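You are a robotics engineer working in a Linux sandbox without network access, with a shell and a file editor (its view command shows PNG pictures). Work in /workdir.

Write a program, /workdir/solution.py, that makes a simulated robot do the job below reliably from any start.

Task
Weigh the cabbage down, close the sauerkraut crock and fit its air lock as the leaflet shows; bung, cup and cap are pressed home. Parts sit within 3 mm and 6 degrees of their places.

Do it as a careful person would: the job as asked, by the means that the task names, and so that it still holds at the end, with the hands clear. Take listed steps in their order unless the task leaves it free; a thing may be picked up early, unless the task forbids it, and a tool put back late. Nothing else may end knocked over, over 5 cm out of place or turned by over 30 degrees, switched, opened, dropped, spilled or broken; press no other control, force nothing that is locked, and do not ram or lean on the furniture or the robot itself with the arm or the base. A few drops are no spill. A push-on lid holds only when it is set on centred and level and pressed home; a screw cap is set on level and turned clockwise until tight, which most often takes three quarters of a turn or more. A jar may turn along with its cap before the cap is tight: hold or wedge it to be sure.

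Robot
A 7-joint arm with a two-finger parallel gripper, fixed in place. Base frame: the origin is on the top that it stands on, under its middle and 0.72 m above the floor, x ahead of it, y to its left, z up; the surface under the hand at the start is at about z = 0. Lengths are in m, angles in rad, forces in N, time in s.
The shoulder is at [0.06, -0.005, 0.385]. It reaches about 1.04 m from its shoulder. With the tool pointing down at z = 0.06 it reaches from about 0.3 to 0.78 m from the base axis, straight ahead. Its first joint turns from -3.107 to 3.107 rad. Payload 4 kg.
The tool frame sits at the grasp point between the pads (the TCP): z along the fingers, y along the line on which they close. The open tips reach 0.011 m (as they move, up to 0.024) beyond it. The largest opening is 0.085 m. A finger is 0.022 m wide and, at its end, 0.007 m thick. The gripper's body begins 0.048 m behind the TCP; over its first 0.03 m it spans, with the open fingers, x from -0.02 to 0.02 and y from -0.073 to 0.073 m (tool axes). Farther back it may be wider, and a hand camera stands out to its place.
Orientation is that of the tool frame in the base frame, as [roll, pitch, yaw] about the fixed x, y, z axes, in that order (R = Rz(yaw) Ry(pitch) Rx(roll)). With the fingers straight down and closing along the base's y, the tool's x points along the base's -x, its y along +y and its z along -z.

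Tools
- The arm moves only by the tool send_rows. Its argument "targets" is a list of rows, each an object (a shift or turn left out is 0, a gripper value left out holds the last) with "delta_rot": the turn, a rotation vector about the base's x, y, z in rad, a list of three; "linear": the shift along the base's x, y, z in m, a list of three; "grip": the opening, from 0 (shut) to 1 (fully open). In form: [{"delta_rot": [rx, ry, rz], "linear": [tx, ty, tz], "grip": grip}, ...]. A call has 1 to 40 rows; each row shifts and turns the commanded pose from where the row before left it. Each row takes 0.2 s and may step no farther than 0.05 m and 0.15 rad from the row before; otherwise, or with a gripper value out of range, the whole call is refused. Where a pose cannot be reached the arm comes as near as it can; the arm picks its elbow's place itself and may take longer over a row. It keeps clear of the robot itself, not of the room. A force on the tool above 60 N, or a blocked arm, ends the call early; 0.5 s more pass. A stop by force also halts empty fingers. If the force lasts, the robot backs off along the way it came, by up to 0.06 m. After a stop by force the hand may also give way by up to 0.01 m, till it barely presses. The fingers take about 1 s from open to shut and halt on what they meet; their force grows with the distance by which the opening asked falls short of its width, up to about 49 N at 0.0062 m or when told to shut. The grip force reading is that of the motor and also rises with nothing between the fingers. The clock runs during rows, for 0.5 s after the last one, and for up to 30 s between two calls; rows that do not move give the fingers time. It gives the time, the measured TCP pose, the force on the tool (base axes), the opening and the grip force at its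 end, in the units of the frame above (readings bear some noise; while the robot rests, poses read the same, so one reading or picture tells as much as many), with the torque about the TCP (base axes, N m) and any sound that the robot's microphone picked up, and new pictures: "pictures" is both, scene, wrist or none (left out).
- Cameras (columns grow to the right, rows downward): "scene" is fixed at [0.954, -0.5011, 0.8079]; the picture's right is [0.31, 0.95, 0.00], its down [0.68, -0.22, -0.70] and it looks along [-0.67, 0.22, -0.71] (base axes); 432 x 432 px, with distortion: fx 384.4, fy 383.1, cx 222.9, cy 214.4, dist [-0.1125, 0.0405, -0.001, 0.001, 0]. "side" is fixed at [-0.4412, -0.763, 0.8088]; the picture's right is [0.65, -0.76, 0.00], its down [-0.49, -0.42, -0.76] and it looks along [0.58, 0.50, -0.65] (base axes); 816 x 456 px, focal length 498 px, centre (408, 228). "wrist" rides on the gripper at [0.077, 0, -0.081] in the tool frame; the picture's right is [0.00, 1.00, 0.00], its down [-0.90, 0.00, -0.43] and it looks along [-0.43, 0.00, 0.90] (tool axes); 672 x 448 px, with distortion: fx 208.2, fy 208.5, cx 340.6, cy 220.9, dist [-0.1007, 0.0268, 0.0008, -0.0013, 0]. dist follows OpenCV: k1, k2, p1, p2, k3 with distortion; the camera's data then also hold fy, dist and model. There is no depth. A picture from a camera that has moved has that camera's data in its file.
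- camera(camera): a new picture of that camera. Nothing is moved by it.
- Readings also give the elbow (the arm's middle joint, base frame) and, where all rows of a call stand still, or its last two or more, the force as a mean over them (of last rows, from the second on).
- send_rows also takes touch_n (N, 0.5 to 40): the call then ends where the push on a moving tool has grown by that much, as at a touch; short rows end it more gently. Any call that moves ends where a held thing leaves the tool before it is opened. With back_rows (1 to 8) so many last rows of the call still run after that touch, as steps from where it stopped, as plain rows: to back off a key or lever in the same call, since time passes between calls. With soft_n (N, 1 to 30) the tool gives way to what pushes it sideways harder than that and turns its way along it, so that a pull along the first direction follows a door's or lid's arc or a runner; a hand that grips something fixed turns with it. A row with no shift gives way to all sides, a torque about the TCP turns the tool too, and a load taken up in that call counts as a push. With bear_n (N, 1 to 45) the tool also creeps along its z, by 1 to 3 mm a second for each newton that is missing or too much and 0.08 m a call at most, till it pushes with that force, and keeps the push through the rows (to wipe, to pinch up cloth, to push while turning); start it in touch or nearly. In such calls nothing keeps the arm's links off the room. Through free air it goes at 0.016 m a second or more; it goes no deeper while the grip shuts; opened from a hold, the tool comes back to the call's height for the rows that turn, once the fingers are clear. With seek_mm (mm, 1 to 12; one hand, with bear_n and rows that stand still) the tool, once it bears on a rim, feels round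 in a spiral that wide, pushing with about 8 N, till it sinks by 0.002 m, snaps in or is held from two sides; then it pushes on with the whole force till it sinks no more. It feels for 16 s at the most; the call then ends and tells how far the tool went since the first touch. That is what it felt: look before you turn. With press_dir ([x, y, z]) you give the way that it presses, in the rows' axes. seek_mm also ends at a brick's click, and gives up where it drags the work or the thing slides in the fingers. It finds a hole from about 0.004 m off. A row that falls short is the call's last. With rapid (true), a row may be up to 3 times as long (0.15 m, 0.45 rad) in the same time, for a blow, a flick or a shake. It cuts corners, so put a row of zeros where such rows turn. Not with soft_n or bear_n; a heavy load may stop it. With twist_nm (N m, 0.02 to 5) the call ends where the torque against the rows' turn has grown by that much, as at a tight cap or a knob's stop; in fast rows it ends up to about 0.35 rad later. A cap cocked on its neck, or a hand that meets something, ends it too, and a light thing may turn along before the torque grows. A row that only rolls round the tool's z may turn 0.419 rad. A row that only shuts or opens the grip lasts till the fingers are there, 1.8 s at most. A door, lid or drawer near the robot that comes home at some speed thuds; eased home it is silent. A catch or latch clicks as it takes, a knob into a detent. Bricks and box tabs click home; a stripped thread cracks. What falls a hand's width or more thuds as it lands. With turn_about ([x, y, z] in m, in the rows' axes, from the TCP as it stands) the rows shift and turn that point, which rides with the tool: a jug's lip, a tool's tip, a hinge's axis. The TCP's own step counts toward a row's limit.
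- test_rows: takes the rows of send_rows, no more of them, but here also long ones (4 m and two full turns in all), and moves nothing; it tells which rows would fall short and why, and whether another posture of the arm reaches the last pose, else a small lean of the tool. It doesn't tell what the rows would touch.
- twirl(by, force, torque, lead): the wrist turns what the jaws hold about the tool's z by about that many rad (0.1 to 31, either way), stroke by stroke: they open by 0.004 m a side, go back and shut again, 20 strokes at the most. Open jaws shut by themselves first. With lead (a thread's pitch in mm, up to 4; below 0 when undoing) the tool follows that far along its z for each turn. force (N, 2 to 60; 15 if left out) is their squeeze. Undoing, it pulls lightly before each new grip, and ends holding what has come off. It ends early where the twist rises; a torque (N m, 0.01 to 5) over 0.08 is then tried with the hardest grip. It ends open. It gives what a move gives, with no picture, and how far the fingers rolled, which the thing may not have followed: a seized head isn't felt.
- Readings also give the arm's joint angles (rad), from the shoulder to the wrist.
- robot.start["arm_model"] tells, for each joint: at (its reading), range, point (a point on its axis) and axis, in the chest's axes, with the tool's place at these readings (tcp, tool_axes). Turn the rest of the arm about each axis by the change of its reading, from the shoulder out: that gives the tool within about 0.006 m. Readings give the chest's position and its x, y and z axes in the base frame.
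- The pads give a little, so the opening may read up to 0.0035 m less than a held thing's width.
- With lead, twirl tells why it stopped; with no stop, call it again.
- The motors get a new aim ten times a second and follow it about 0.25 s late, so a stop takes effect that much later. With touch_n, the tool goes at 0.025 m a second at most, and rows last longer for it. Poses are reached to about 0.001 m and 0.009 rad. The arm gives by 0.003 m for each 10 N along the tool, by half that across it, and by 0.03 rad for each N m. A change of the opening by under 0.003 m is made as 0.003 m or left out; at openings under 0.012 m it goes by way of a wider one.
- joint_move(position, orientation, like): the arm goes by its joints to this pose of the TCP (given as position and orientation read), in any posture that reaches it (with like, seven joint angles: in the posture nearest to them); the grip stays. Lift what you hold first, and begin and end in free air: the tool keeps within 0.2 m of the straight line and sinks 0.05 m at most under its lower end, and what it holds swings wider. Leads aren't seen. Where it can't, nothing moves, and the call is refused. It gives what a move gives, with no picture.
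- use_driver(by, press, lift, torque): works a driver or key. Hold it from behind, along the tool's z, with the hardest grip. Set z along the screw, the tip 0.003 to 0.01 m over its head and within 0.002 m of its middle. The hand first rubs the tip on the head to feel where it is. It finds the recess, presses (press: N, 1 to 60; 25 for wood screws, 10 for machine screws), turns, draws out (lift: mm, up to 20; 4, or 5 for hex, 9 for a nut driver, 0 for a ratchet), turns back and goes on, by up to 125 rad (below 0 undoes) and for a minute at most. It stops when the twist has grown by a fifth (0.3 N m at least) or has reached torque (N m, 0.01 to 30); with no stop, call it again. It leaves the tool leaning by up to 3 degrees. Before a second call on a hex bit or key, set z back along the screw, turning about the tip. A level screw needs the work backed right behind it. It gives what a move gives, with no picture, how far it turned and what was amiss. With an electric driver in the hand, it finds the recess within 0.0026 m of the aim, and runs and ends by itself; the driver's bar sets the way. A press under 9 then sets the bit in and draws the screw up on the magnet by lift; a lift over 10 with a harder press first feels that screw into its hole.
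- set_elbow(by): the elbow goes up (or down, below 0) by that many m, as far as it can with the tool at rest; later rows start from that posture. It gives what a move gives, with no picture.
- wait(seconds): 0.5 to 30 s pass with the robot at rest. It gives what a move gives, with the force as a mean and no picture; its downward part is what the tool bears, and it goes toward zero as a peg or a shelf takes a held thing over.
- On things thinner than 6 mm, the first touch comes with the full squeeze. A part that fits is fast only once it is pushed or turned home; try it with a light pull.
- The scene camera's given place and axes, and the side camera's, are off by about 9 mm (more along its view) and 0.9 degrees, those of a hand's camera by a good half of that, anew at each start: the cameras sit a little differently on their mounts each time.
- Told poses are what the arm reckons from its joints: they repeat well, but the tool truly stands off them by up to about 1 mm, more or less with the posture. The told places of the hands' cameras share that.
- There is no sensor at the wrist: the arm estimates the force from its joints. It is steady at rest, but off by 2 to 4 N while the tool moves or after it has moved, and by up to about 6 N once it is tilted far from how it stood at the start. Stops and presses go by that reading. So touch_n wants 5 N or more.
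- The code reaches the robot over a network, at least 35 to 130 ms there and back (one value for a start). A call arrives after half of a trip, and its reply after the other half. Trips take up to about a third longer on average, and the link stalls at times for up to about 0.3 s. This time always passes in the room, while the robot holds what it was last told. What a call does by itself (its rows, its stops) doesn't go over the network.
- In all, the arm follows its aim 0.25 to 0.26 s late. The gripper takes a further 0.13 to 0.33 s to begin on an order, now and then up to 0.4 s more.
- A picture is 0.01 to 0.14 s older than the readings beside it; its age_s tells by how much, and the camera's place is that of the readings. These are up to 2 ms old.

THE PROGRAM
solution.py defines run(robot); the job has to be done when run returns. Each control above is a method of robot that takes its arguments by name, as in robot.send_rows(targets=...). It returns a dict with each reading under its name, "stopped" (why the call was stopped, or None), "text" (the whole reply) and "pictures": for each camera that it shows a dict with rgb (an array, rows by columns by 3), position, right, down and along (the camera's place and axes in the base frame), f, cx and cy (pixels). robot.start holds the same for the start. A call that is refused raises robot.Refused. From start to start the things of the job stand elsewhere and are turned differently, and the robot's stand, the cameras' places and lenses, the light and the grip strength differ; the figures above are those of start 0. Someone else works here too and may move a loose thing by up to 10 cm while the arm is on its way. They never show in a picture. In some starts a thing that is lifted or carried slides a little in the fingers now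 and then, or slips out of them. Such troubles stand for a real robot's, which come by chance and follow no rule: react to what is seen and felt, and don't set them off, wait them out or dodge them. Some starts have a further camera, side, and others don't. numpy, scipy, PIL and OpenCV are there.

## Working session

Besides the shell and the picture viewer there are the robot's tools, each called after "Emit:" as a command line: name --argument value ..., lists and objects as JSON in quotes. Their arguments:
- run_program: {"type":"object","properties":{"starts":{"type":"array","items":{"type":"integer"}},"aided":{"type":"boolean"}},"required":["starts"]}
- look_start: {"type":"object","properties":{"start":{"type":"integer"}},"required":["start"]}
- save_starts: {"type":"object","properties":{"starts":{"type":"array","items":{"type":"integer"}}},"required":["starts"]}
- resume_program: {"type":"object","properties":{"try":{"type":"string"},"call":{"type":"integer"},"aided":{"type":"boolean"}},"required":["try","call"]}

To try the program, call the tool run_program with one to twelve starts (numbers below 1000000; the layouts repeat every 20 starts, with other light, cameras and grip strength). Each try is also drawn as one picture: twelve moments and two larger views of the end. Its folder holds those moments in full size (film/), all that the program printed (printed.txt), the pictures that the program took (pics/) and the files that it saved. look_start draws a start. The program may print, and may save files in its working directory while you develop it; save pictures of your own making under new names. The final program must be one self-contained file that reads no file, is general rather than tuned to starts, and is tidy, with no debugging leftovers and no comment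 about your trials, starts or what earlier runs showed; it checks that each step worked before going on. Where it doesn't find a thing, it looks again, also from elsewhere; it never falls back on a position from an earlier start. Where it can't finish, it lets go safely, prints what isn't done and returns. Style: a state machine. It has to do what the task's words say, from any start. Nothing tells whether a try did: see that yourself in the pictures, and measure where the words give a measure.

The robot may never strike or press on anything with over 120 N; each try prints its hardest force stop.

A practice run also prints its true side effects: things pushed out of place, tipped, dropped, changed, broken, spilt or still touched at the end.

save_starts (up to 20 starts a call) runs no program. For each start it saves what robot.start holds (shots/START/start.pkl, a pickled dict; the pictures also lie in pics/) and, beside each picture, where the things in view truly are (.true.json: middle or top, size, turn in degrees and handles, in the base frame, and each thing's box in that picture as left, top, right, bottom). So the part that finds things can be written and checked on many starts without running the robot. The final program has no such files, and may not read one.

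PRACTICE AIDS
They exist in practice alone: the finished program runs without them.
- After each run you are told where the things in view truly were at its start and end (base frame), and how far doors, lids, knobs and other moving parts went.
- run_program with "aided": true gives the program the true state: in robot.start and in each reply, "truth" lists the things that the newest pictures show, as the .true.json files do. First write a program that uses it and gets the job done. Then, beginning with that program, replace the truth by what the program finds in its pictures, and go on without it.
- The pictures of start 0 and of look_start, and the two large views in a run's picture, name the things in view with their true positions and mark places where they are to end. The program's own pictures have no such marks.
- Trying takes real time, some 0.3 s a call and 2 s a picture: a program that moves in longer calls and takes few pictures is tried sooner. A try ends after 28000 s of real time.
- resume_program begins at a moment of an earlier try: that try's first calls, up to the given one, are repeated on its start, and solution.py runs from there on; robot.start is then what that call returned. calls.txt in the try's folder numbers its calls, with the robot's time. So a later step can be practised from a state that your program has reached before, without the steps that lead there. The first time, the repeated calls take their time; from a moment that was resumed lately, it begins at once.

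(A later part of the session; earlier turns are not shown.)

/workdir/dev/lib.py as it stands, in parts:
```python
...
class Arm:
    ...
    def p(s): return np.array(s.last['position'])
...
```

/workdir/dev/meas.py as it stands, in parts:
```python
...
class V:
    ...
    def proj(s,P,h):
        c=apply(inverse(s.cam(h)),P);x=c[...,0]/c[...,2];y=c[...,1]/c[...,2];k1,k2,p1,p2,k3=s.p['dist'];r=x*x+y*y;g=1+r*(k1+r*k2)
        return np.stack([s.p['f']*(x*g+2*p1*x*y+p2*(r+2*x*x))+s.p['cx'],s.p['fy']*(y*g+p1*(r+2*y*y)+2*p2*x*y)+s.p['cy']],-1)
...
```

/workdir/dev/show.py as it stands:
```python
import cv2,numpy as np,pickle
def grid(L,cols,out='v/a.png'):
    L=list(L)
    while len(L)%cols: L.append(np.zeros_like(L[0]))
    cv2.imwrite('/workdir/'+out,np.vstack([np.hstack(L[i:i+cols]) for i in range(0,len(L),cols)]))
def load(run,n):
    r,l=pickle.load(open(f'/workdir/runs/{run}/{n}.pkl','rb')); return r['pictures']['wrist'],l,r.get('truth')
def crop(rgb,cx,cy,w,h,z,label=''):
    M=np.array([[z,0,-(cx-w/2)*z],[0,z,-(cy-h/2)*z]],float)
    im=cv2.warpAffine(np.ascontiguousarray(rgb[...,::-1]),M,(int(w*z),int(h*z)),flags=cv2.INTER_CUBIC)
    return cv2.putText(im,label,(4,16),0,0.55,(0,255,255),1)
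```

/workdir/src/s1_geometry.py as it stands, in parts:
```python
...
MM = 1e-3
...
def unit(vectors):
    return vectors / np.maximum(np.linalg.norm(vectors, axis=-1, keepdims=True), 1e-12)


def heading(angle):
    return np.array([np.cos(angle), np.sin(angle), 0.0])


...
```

```bash
cd /workdir; cat runs/005_start6/out.txt | cut -c1-420
```

```text
board [0.3832, -0.2778, 0.0354] [1.2, -0.3, 2.2] 0.0 45.7 stopped in row 13: the force on the tool changed by as much as was asked; the commanded pose now lies on the row's line, as far along as the tool got {'stopped in row 13': "the force on the tool changed by as much as was asked; the commanded pose now lies on the row's line, as far along as the tool got"} 13.5
zero [0.3833, -0.2779, 0.0354] [1.3, -0.4, 1.7] 0.0 45.6 None {'mean force': [1.23, -0.31, 1.79]} 14.7
up1 [0.3834, -0.2778, 0.0367] [1.3, -0.1, 1.6] 0.0 46.1 None {} 15.4
up1 [0.3835, -0.278, 0.0375] [0.1, 1.6, 1.3] 0.0 45.7 None {} 16.2
up1 [0.3834, -0.278, 0.0386] [0.2, 2.3, -0.3] 0.0 45.4 None {} 16.9
disc grip [-0.03, -0.2774, 0.0528] [-0.9, 0.3, 0.3] 0.022 56.5 None {'mean force': [-1.29, 0.35, 0.73]} 29.4
lifted [-0.0298, -0.2782, 0.3309] [-0.4, 3.0, 0.1] 0.022 55.7 None {} 31.6
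    disc [([-0.03, -0.278, 0.313], 0.0, 1)]
    disc [([0.155, -0.224, 0.213], 0.0, 0)]
above [0.1552, -0.2242, 0.1651] [-0.2, 2.3, 0.0] 0.022 56.7 None {} 37.3
touch [0.1552, -0.2243, 0.1508] [0.8, -1.7, -2.0] 0.022 56.8 stopped in row 10: the force on the tool changed by as much as was asked; the commanded pose now lies on the row's line, as far along as the tool got {'stopped in row 10': "the force on the tool changed by as much as was asked; the commanded pose now lies on the row's line, as far along as the tool got"} 39.8
    disc [([0.155, -0.224, 0.133], 0.0, 0)]
open [0.1552, -0.2244, 0.1507] [0.1, -1.5, -1.1] 0.0403 0.1 None {'mean force': [0.27, -1.67, -1.09]} 41.1
   END disc [([0.155, -0.224, 0.133], 0.0, 0)]
weight0 grip [0.0239, -0.4104, 0.056] [-1.3, 0.8, 0.2] 0.0119 56.9 None {'mean force': [-0.59, 1.36, 0.38]} 54.8
lifted [0.0243, -0.41, 0.3306] [-0.5, 2.9, -2.5] 0.0119 56.1 None {} 57.0
    weight [([0.022, -0.415, 0.306], -23.0, 0), ([-0.192, -0.432, 0.031], 149.0, 0)]
    weight [([0.156, -0.195, 0.205], 0.0, 0), ([-0.192, -0.432, 0.031], 149.0, 0)]
above [0.1553, -0.1899, 0.1803] [-1.4, 0.9, -1.5] 0.0119 56.4 None {} 68.0
touch [0.1554, -0.191, 0.1688] [0.0, 0.2, 0.4] 0.0119 57.0 None {'out of reach, approached as far as the arm can': 'row 7 (row 7: joint 4 at its end (1 is at the shoulder); short by 0.003 m and 0.0 rad)'} 70.1
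    weight [([0.156, -0.196, 0.143], 0.0, 0), ([-0.192, -0.432, 0.031], 149.0, 0)]
open [0.1556, -0.1906, 0.1687] [-0.8, 2.5, 2.3] 0.0259 0.1 None {'mean force': [-0.5, 1.36, 1.54]} 71.5
   END weight [([0.155, -0.2, 0.137], -1.0, 0), ([-0.192, -0.432, 0.031], 149.0, 0)]
weight1 grip [-0.1948, -0.4362, 0.056] [1.2, 1.0, 1.1] 0.0119 56.4 None {'mean force': [0.94, -0.09, 1.08]} 88.5
lifted [-0.1946, -0.4363, 0.3297] [-0.9, 2.6, -2.4] 0.0119 57.3 None {} 90.7
    weight [([0.155, -0.2, 0.137], -1.0, 0), ([-0.192, -0.433, 0.305], 149.0, 0)]
    weight [([0.155, -0.2, 0.137], -1.0, 0), ([0.157, -0.254, 0.205], -180.0, 0)]
above [0.1548, -0.2584, 0.1815] [-4.3, 0.9, 14.0] 0.0119 56.4 None {} 99.8
touch [0.1552, -0.2578, 0.1808] [0.1, 0.4, -2.4] 0.0119 56.6 stopped in row 3: the force on the tool changed by as much as was asked; the commanded pose now lies on the row's line, as far along as the tool got {'stopped in row 3': "the force on the tool changed by as much as was asked; the commanded pose now lies on the row's line, as far along as the tool got"} 101.0
    weight [([0.156, -0.198, 0.137], 0.0, 0), ([0.156, -0.253, 0.156], 180.0, 0)]
open [0.1554, -0.2578, 0.1815] [-1.5, 1.3, -1.1] 0.0263 0.1 None {'mean force': [-0.79, 1.09, -1.21]} 102.2
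   END weight [([0.156, -0.198, 0.137], 0.0, 0), ([0.156, -0.255, 0.137], 180.0, 0)]
gasket grip [0.449, -0.2763, 0.036] [-1.6, 1.4, 1.8] 0.0076 56.7 None {'mean force': [-1.01, 1.21, 0.62]} 116.6
lifted [0.45, -0.2775, 0.3285] [0.4, -1.9, 0.1] 0.0076 56.7 None {} 119.4
    gasket [([0.386, -0.277, 0.31], -78.0, 0)]
    gasket [([0.155, -0.222, 0.211], -78.0, 1)]
above [0.2201, -0.2247, 0.1987] [-0.8, -0.2, -0.3] 0.0076 56.6 None {} 125.6
touch [0.22, -0.2241, 0.1908] [-1.8, 0.3, 0.6] 0.0076 56.9 stopped in row 7: the force on the tool changed by as much as was asked; the commanded pose now lies on the row's line, as far along as the tool got {'stopped in row 7': "the force on the tool changed by as much as was asked; the commanded pose now lies on the row's line, as far along as the tool got"} 127.5
    gasket [([0.156, -0.224, 0.172], -78.0, 0)]
open [0.22, -0.2241, 0.1908] [-1.9, -0.1, -0.2] 0.0205 0.0 None {'mean force': [-2.11, -0.12, 0.02]} 128.7
   END gasket [([0.156, -0.224, 0.167], -78.0, 0)]
lid grip [-0.1922, -0.2676, 0.0589] [-0.1, -0.1, 3.4] 0.0389 54.7 None {'mean force': [0.7, -0.05, 0.39]} 140.9
lifted [-0.1933, -0.266, 0.3293] [-1.4, 1.3, -4.1] 0.0389 55.6 None {} 143.7
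    lid [([-0.193, -0.266, 0.307], -1.0, 0)]
    lid [([0.154, -0.224, 0.214], -1.0, 0)]
above [0.1545, -0.2241, 0.2278] [0.5, -0.6, -2.9] 0.0389 54.9 None {} 149.6
touch [0.1551, -0.224, 0.21] [0.9, 2.9, -3.7] 0.0389 55.3 stopped in row 12: the force on the tool changed by as much as was asked; the commanded pose now lies on the row's line, as far along as the tool got {'stopped in row 12': "the force on the tool changed by as much as was asked; the commanded pose now lies on the row's line, as far along as the tool got"} 152.7
    lid [([0.155, -0.224, 0.187], -1.0, 0)]
open [0.1551, -0.2241, 0.21] [1.5, 2.8, -1.1] 0.0605 0.0 None {'mean force': [1.37, 2.94, -1.35]} 154.1
   END lid [([0.155, -0.224, 0.187], -1.0, 0)]
bung grip [0.1387, -0.4332, 0.0485] [-0.6, 1.4, 2.3] 0.0194 56.5 None {'mean force': [0.39, 1.63, 0.65]} 166.7
lifted [0.1393, -0.4322, 0.329] [0.0, 0.5, -0.9] 0.0194 56.9 None {} 168.7
    bung [([0.139, -0.431, 0.305], 112.0, 0)]
    bung [([0.155, -0.223, 0.24], 112.0, 0)]
above [0.1548, -0.2242, 0.2533] [-1.3, 0.2, 0.8] 0.0292 56.7 None {} 174.0
touch [0.1544, -0.2242, 0.2344] [0.1, -0.9, 0.5] 0.0295 57.2 stopped in row 13: the force on the tool changed by as much as was asked; the commanded pose now lies on the row's line, as far along as the tool got {'stopped in row 13': "the force on the tool changed by as much as was asked; the commanded pose now lies on the row's line, as far along as the tool got"} 177.2
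    bung [([0.154, -0.223, 0.211], 112.0, 0)]
bear15 [0.1545, -0.2243, 0.2344] [-2.4, 1.5, 14.8] 0.0295 56.5 None {'mean force': [-2.16, 1.39, 14.1]} 178.8
    bung [([0.155, -0.223, 0.211], 113.0, 0)]
bear30 [0.1546, -0.2244, 0.2344] [-4.4, 2.9, 27.4] 0.0295 56.3 None {'mean force': [-4.61, 3.02, 27.99]} 180.4
    bung [([0.155, -0.223, 0.211], 113.0, 0)]
bear45 [0.1547, -0.2244, 0.2343] [-7.9, 4.8, 46.2] 0.0295 56.8 None {'mean force': [-7.41, 4.44, 43.89]} 182.1
    bung [([0.155, -0.224, 0.211], 113.0, 0)]
zero [0.1547, -0.2245, 0.2343] [-7.8, 4.6, 46.4] 0.0295 56.3 None {'mean force': [-7.79, 4.57, 46.39]} 182.9
up5 [0.155, -0.2249, 0.2343] [-3.3, 2.7, 33.5] 0.0295 56.6 None {} 183.7
up5 [0.1549, -0.2249, 0.2344] [-1.0, 1.0, 18.2] 0.0295 56.5 None {} 184.4
open [0.1549, -0.2247, 0.2344] [1.2, 0.6, -0.4] 0.0504 0.1 None {'mean force': [1.31, 0.57, -0.2]} 186.2
   END bung [([0.155, -0.224, 0.211], 113.0, 0)]
cup grip [0.5406, -0.4105, 0.0391] [-1.5, -1.3, 2.1] 0.0335 56.3 None {'mean force': [-1.63, -1.35, 2.03]} 204.7
lifted [0.5418, -0.4115, 0.3288] [-1.3, 0.1, -0.8] 0.0335 56.4 None {} 207.5
    cup [([0.539, -0.412, 0.32], 87.0, 86)]
off [-0.0033961   0.00065852  0.00857688]
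jm [0.5418, -0.4115, 0.3288] [-1.3, 0.1, -0.8] 0.0335 56.4 None {} 207.5
[-0.735, 0.81, -0.01, 0.881, -0.038, 1.396, 0.681]
    cup [([0.156, -0.223, 0.258], -64.0, 1)]
above [0.1648, -0.2188, 0.2629] [0.1, -2.8, -0.1] 0.0335 56.5 None {'the forearm leant on something, up to 23 N': '', 'hardest press of base, trunk or arm so far': '71 N', 'stops so far': 1} 214.5
touch [0.164, -0.2188, 0.2597] [-0.8, -1.9, 1.7] 0.0335 56.6 stopped in row 5: the force on the tool changed by as much as was asked; the commanded pose now lies on the row's line, as far along as the tool got {'the forearm leant on something, up to 43 N': '', 'hardest press of base, trunk or arm so far': '71 N', 'stops so far': 1, 'stopped in row 5': "the force on the tool changed by as much as was asked; the comman
    cup [([0.156, -0.223, 0.255], -64.0, 2)]
seek15 [0.1634, -0.2173, 0.2496] [-2.2, -1.4, 0.5] 0.0335 56.8 stopped in row 5: the arm was blocked (forearm on something outside); the commanded pose is now the measured one {'mean force': [-3.17, -1.19, 5.15], 'the tool went since the first touch': [-0.001, 0.0021, -0.0089], 'the forearm leant on something, up to 70 N': '', 'hardest press of base, trunk or arm so far': '71 N', 'stops so far': 2, 'stopped in row 5'
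    cup [([0.155, -0.222, 0.245], -65.0, 3)]
seek30 [0.1636, -0.2168, 0.2435] [-3.8, -6.6, 3.5] 0.0335 56.4 stopped in row 5: it sank and bears again, or is held from two sides; the commanded pose is now the measured one {'mean force': [-1.49, -1.99, 10.08], 'the tool went since the first touch': [-0.0001, 0.0005, -0.0036], 'the forearm leant on something, up to 73 N': '', 'heard': 'snap', 'hardest press of base, trunk or arm so far': '73 N', 'stops so far': 2,
    cup [([0.155, -0.221, 0.239], -65.0, 3)]
up [0.1639, -0.2168, 0.2459] [-3.4, -3.2, -1.1] 0.0335 56.4 None {'the forearm leant on something, up to 52 N': '', 'hardest press of base, trunk or arm so far': '73 N', 'stops so far': 2} 223.7
    cup [([0.156, -0.214, 0.24], -62.0, 14)]
touch [0.1548, -0.2246, 0.2935] [-0.7, -0.8, 0.9] 0.0 45.5 stopped in row 7: the force on the tool changed by as much as was asked; the commanded pose now lies on the row's line, as far along as the tool got {'hardest press of base, trunk or arm so far': '73 N', 'stops so far': 2, 'stopped in row 7': "the force on the tool changed by as much as was asked; the commanded pose now lies on the row's line, as far along as
bear [0.1569, -0.2351, 0.2862] [-4.3, -6.7, 40.6] 0.0 46.8 None {'mean force': [-2.03, -5.89, 25.38], 'heard': 'snap', 'hardest press of base, trunk or arm so far': '73 N', 'stops so far': 2} 240.1
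    cup [([0.157, -0.222, 0.235], -62.0, 0)]
bell grip [0.193, -0.3451, 0.0812] [-2.2, 3.5, 52.0] 0.0 46.2 None {'mean force': [-1.46, 3.49, 52.06], 'hardest press of base, trunk or arm so far': '73 N', 'stops so far': '3, the hardest at 70 N'} 248.8
lifted [0.1893, -0.335, 0.3066] [1.2, 0.1, -0.1] 0.0 45.5 None {'hardest press of base, trunk or arm so far': '73 N', 'stops so far': '3, the hardest at 70 N'} 250.6
    bell [([0.191, -0.34, 0.03], -127.0, 0)]
    bell [([0.191, -0.34, 0.03], -127.0, 0)]
above [0.1548, -0.2236, 0.3156] [-0.5, 0.3, 0.3] 0.0 45.3 None {'hardest press of base, trunk or arm so far': '73 N', 'stops so far': '3, the hardest at 70 N'} 254.5
touch [0.1549, -0.2239, 0.2911] [-1.2, 0.6, 1.8] 0.0 45.5 stopped in row 14: the force on the tool changed by as much as was asked; the commanded pose now lies on the row's line, as far along as the tool got {'hardest press of base, trunk or arm so far': '73 N', 'stops so far': '3, the hardest at 70 N', 'stopped in row 14': "the force on the tool changed by as much as was asked; the commanded pose now lies on the row
    bell [([0.191, -0.34, 0.03], -127.0, 0)]
open [0.1549, -0.2239, 0.291] [-1.4, 0.8, 0.7] 0.04 0.1 None {'mean force': [-1.25, 0.69, 0.9], 'hardest press of base, trunk or arm so far': '73 N', 'stops so far': '3, the hardest at 70 N'} 259.6
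   END bell [([0.191, -0.34, 0.03], -127.0, 0)]
cap grip [0.3171, -0.4358, 0.0362] [-2.3, -0.3, 1.3] 0.0407 57.6 None {'mean force': [-2.05, -0.18, 0.97], 'hardest press of base, trunk or arm so far': '73 N', 'stops so far': '3, the hardest at 70 N'} 269.9
lifted [0.3181, -0.4358, 0.3299] [0.3, -1.4, 1.8] 0.0407 57.3 None {'hardest press of base, trunk or arm so far': '73 N', 'stops so far': '3, the hardest at 70 N'} 272.7
    cap [([0.318, -0.436, 0.315], 77.0, 0)]
    cap [([0.155, -0.223, 0.292], 77.0, 0)]
above [0.155, -0.224, 0.2966] [0.1, 1.4, 0.7] 0.0407 57.2 None {'hardest press of base, trunk or arm so far': '73 N', 'stops so far': '3, the hardest at 70 N'} 278.6
touch [0.1543, -0.2231, 0.282] [-0.9, 2.2, 2.5] 0.0407 56.8 stopped in row 10: the force on the tool changed by as much as was asked; the commanded pose now lies on the row's line, as far along as the tool got {'hardest press of base, trunk or arm so far': '73 N', 'stops so far': '3, the hardest at 70 N', 'stopped in row 10': "the force on the tool changed by as much as was asked; the commanded pose now lies on the r
    cap [([0.154, -0.223, 0.268], 77.0, 0)]
bear15 [0.154, -0.2227, 0.2808] [-3.8, 5.3, 14.8] 0.0407 57.2 None {'mean force': [-3.43, 4.93, 12.98], 'heard': 'snap', 'hardest press of base, trunk or arm so far': '73 N', 'stops so far': '3, the hardest at 70 N'} 282.9
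    cap [([0.154, -0.222, 0.266], 77.0, 0)]
bear30 [0.1541, -0.2229, 0.2804] [-5.1, 8.2, 31.1] 0.0407 57.2 None {'mean force': [-4.75, 8.08, 28.69], 'hardest press of base, trunk or arm so far': '73 N', 'stops so far': '3, the hardest at 70 N'} 284.5
    cap [([0.154, -0.223, 0.266], 78.0, 0)]
bear45 [0.1541, -0.2253, 0.2693] [-3.4, 4.1, 33.4] 0.0396 56.4 None {'mean force': [-4.66, 6.96, 33.2], 'hardest press of base, trunk or arm so far': '73 N', 'stops so far': '3, the hardest at 70 N'} 286.2
    cap [([0.154, -0.223, 0.266], 85.0, 0)]
zero [0.1542, -0.2254, 0.2693] [-3.2, 4.2, 33.6] 0.0396 56.9 None {'mean force': [-3.35, 4.02, 33.24], 'hardest press of base, trunk or arm so far': '73 N', 'stops so far': '3, the hardest at 70 N'} 287.1
up5 [0.1541, -0.2252, 0.2693] [-2.4, 2.8, 20.0] 0.0396 56.8 None {'hardest press of base, trunk or arm so far': '73 N', 'stops so far': '3, the hardest at 70 N'} 287.8
up5 [0.154, -0.2253, 0.2694] [-2.6, 0.7, 5.5] 0.0396 56.6 None {'hardest press of base, trunk or arm so far': '73 N', 'stops so far': '3, the hardest at 70 N'} 288.6
open [0.1541, -0.2252, 0.2694] [-1.5, 1.2, -0.2] 0.0605 0.1 None {'mean force': [-1.51, 1.42, -0.17], 'hardest press of base, trunk or arm so far': '73 N', 'stops so far': '3, the hardest at 70 N'} 290.4
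   END cap [([0.154, -0.222, 0.266], 86.0, 0)]
```

```bash
cd /workdir/dev; ls ../runs/005_start6/film; python3 - <<'E'
from show import *
import glob
for n in ('bell_pre','cup_over'): print({k:v for k,v in load('005_start6',n)[1].items() if k in('position','orientation','joint angles','elbow','stopped')})
L=[crop(load('005_start6',n)[0]['rgb'],340,270,300,300,1.25,n) for n in 'disc_held weight0_held weight1_over weight1_done gasket_over gasket_done lid_over bung_over bung_done cup_held cup_over cup_done bell_pre cap_over cap_done'.split()]
grid(L,5)
E
```

```text
00_0s.png
01_19s.png
02_37s.png
03_62s.png
04_82s.png
05_99s.png
06_119s.png
07_144s.png
08_171s.png
09_214s.png
10_252s.png
11_293s.png
{'stopped': None, 'position': [0.1923, -0.3424, 0.0813], 'orientation': [3.135, 0.038, -1.571], 'joint angles': [-1.189, 0.754, 0.033, 2.096, -0.093, 0.332, -0.271], 'elbow': [0.1629, -0.2689, 0.691]}
{'stopped': None, 'position': [0.1648, -0.2188, 0.2629], 'orientation': [-3.064, -1.56, -2.763], 'joint angles': [0.564, 1.614, 1.234, 2.019, -0.094, 1.208, -1.869], 'elbow': [0.4201, 0.216, 0.3598]}
```

View /workdir/v/a.png

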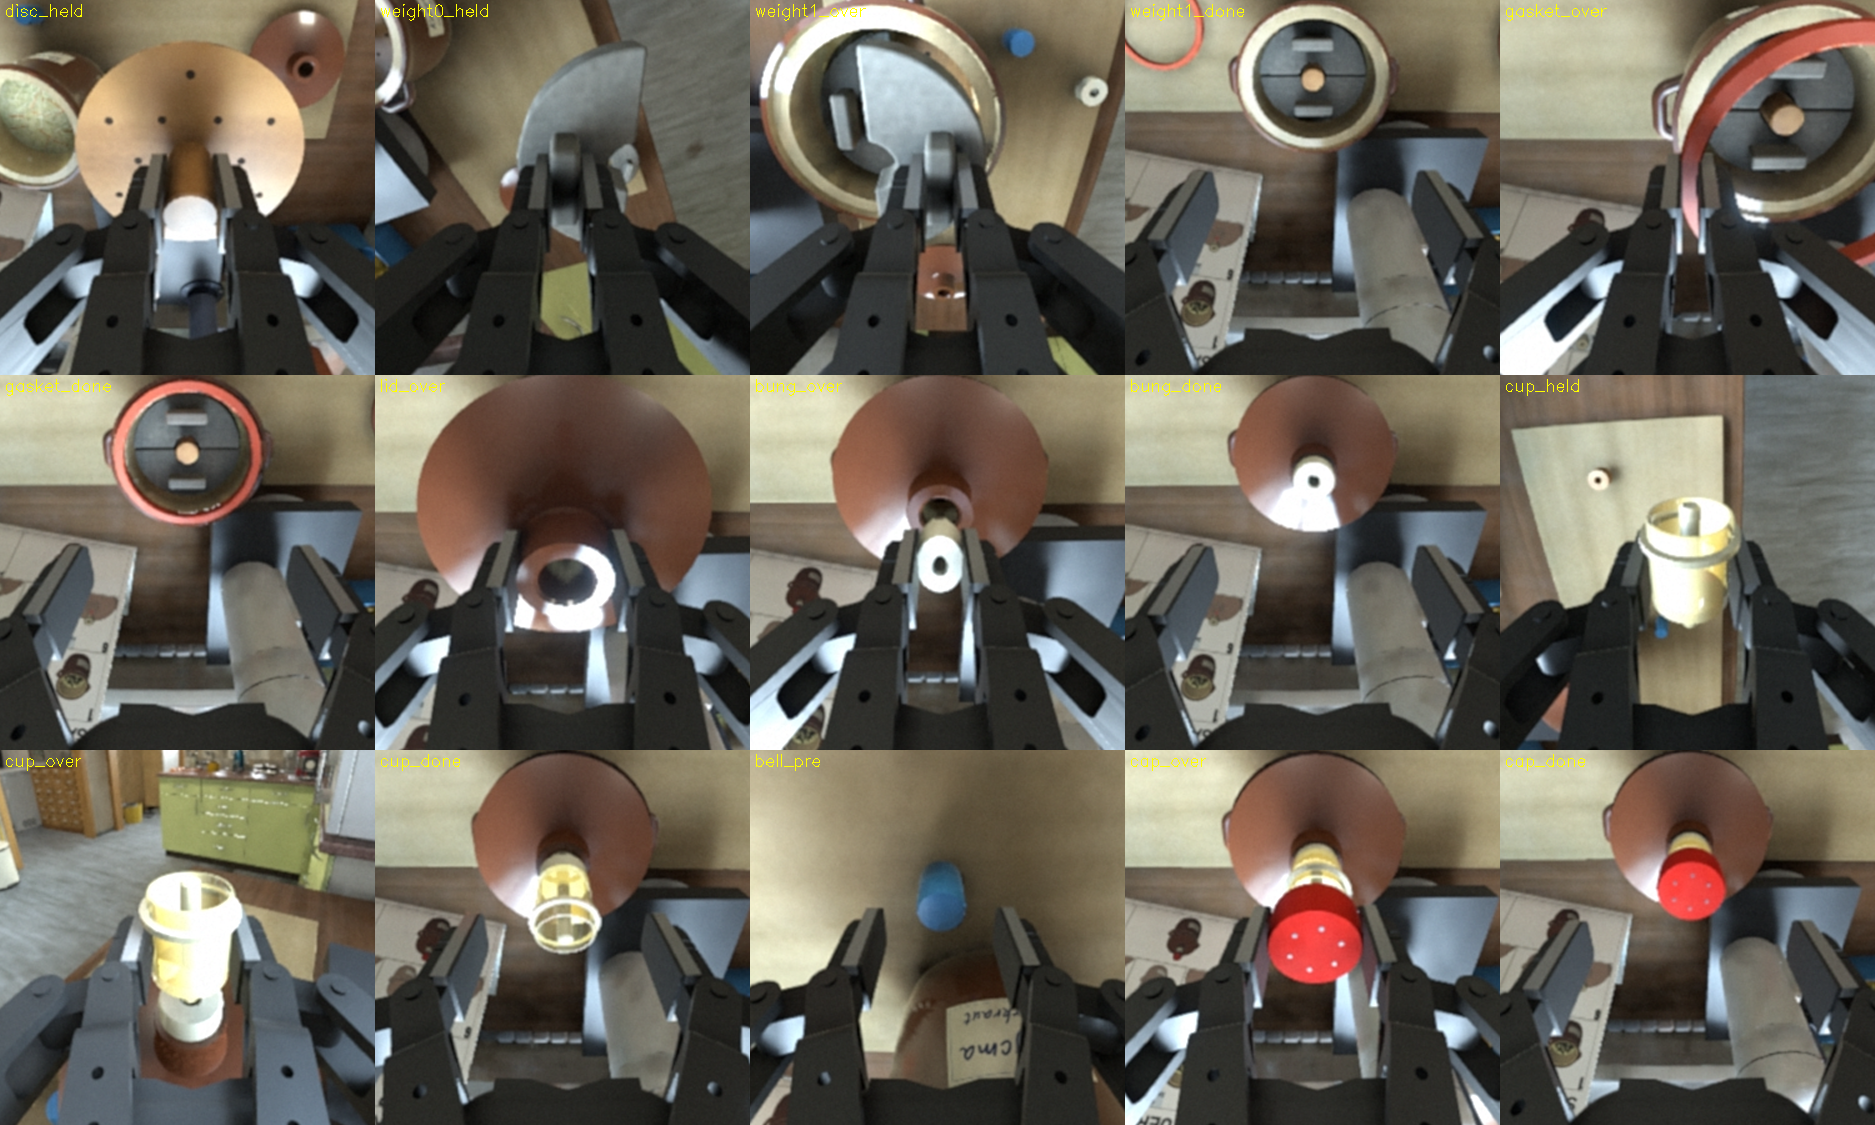

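View /workdir/runs/005_start6/film.png

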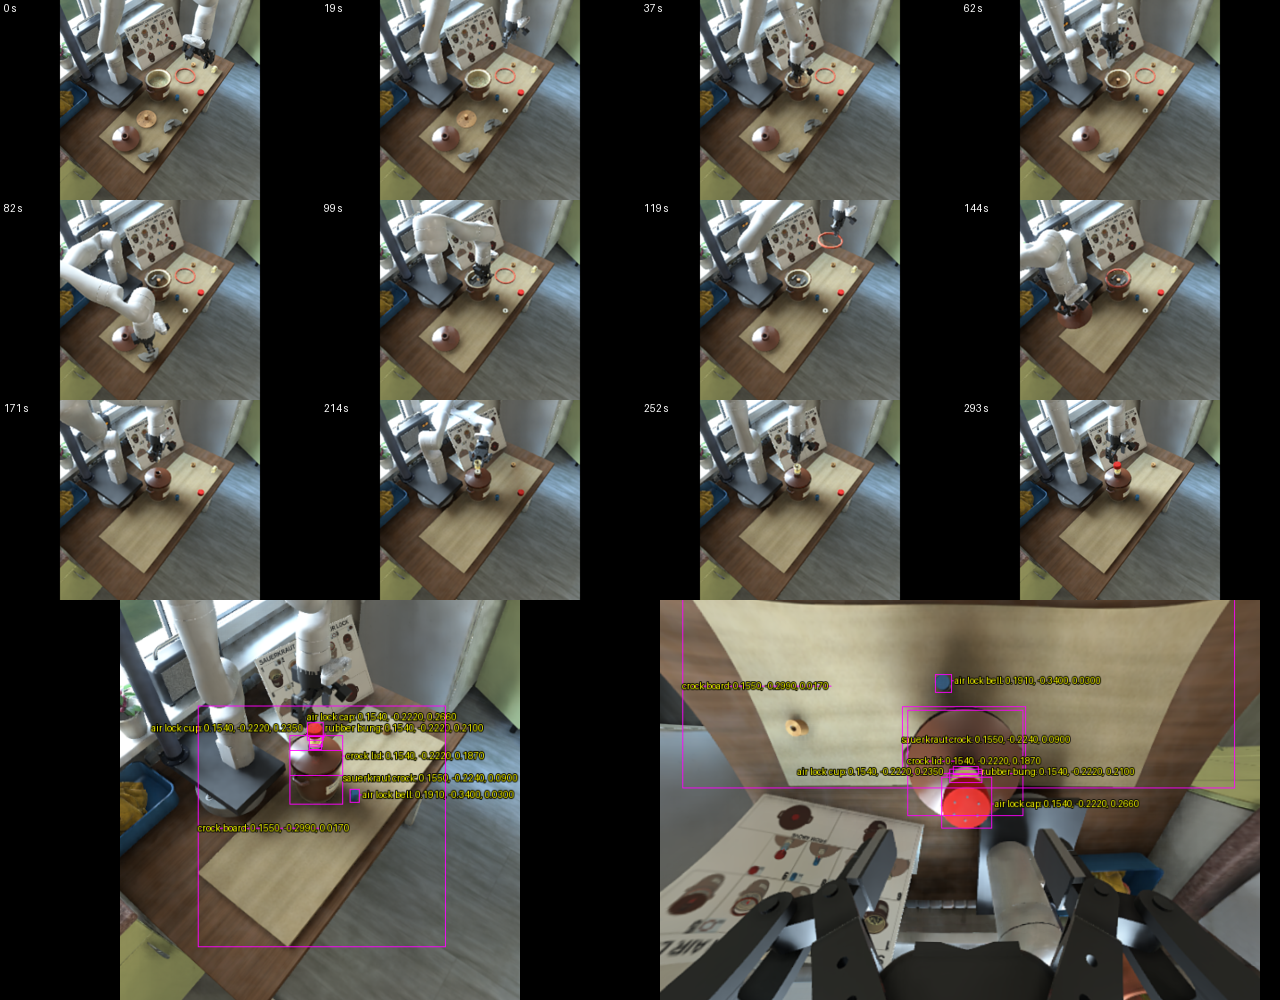

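```bash
cd /workdir/dev; cat > c1.py <<'E'
from meas import *
np.set_printoptions(suppress=True,linewidth=200)
S={}
spec={'crock':(66,150),'disc':(35,8),'weight':(15,20),'gasket':(65,10),'lid':(45,20),'bung':(10,26),'cup':(7,20),'bell':(6,30),'cap':(10,20)}
for s in (22,24,27,37,25,31):
    run=f'004_start{s}';h=np.load(f'../runs/{run}/he2.npy')
    for f in glob.glob(f'../runs/{run}/*.pkl'):
        v=V(run,os.path.basename(f)[:-4]); lg=np.log(v.p['rgb'].astype(np.float32)+10)
        F=np.dstack([lg.mean(2),lg[...,0]-lg[...,1],lg[...,1]-lg[...,2]])
        for t in v.truth:
            n=t['name'].split()[-1]
            if n not in spec: continue
            r,z=spec[n]; c=np.array([*t['centre'][:2],0.012+z*MM]) if not t['tilt'] else np.array(t['centre'])
            if unit(v.told[:3,3]-c)[2]<0.75: continue
            for nn,rr in ((n,r),)+((('around',45),) if n in('bung','cup') and t['centre'][2]>0.02 else (('table',25),) if n=='bung' else ()):
                uv=v.proj(c+rr*MM*np.array([heading(a) for a in np.arange(0,6.28,.2)]),h).round().astype(int)
                if (uv<0).any() or (uv>=[672,270]).any(): continue
                S.setdefault(nn,[]).append(np.median(F[uv[:,1],uv[:,0]],0))
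for n,a in S.items(): print(n.ljust(8),len(a),*np.percentile(a,[2,50,98],axis=0).T.round(2))
E
python3 c1.py
```

```text
gasket   30 [4.67 5.08 5.23] [0.36 0.57 0.72] [0.03 0.13 0.2 ]
cup      60 [5.04 5.44 5.57] [-0.04  0.01  0.09] [0.02 0.16 0.32]
around   68 [4.62 5.09 5.43] [-0.    0.05  0.21] [0.1  0.13 0.31]
bell     65 [4.89 5.21 5.55] [-0.73 -0.47 -0.06] [-0.34 -0.25  0.  ]
disc     42 [4.9  5.06 5.25] [0.14 0.24 0.33] [0.2  0.36 0.43]
weight   100 [4.3  4.69 4.89] [-0.04  0.02  0.11] [0.   0.1  0.16]
lid      24 [4.3  4.47 4.65] [0.33 0.4  0.47] [0.15 0.25 0.29]
cap      64 [4.29 4.6  4.88] [1.02 1.22 1.32] [-0.04  0.    0.08]
bung     68 [5.12 5.5  5.58] [-0.05  0.    0.07] [-0.01  0.01  0.11]
table    23 [4.34 4.52 4.59] [0.1  0.18 0.24] [0.06 0.16 0.22]
```

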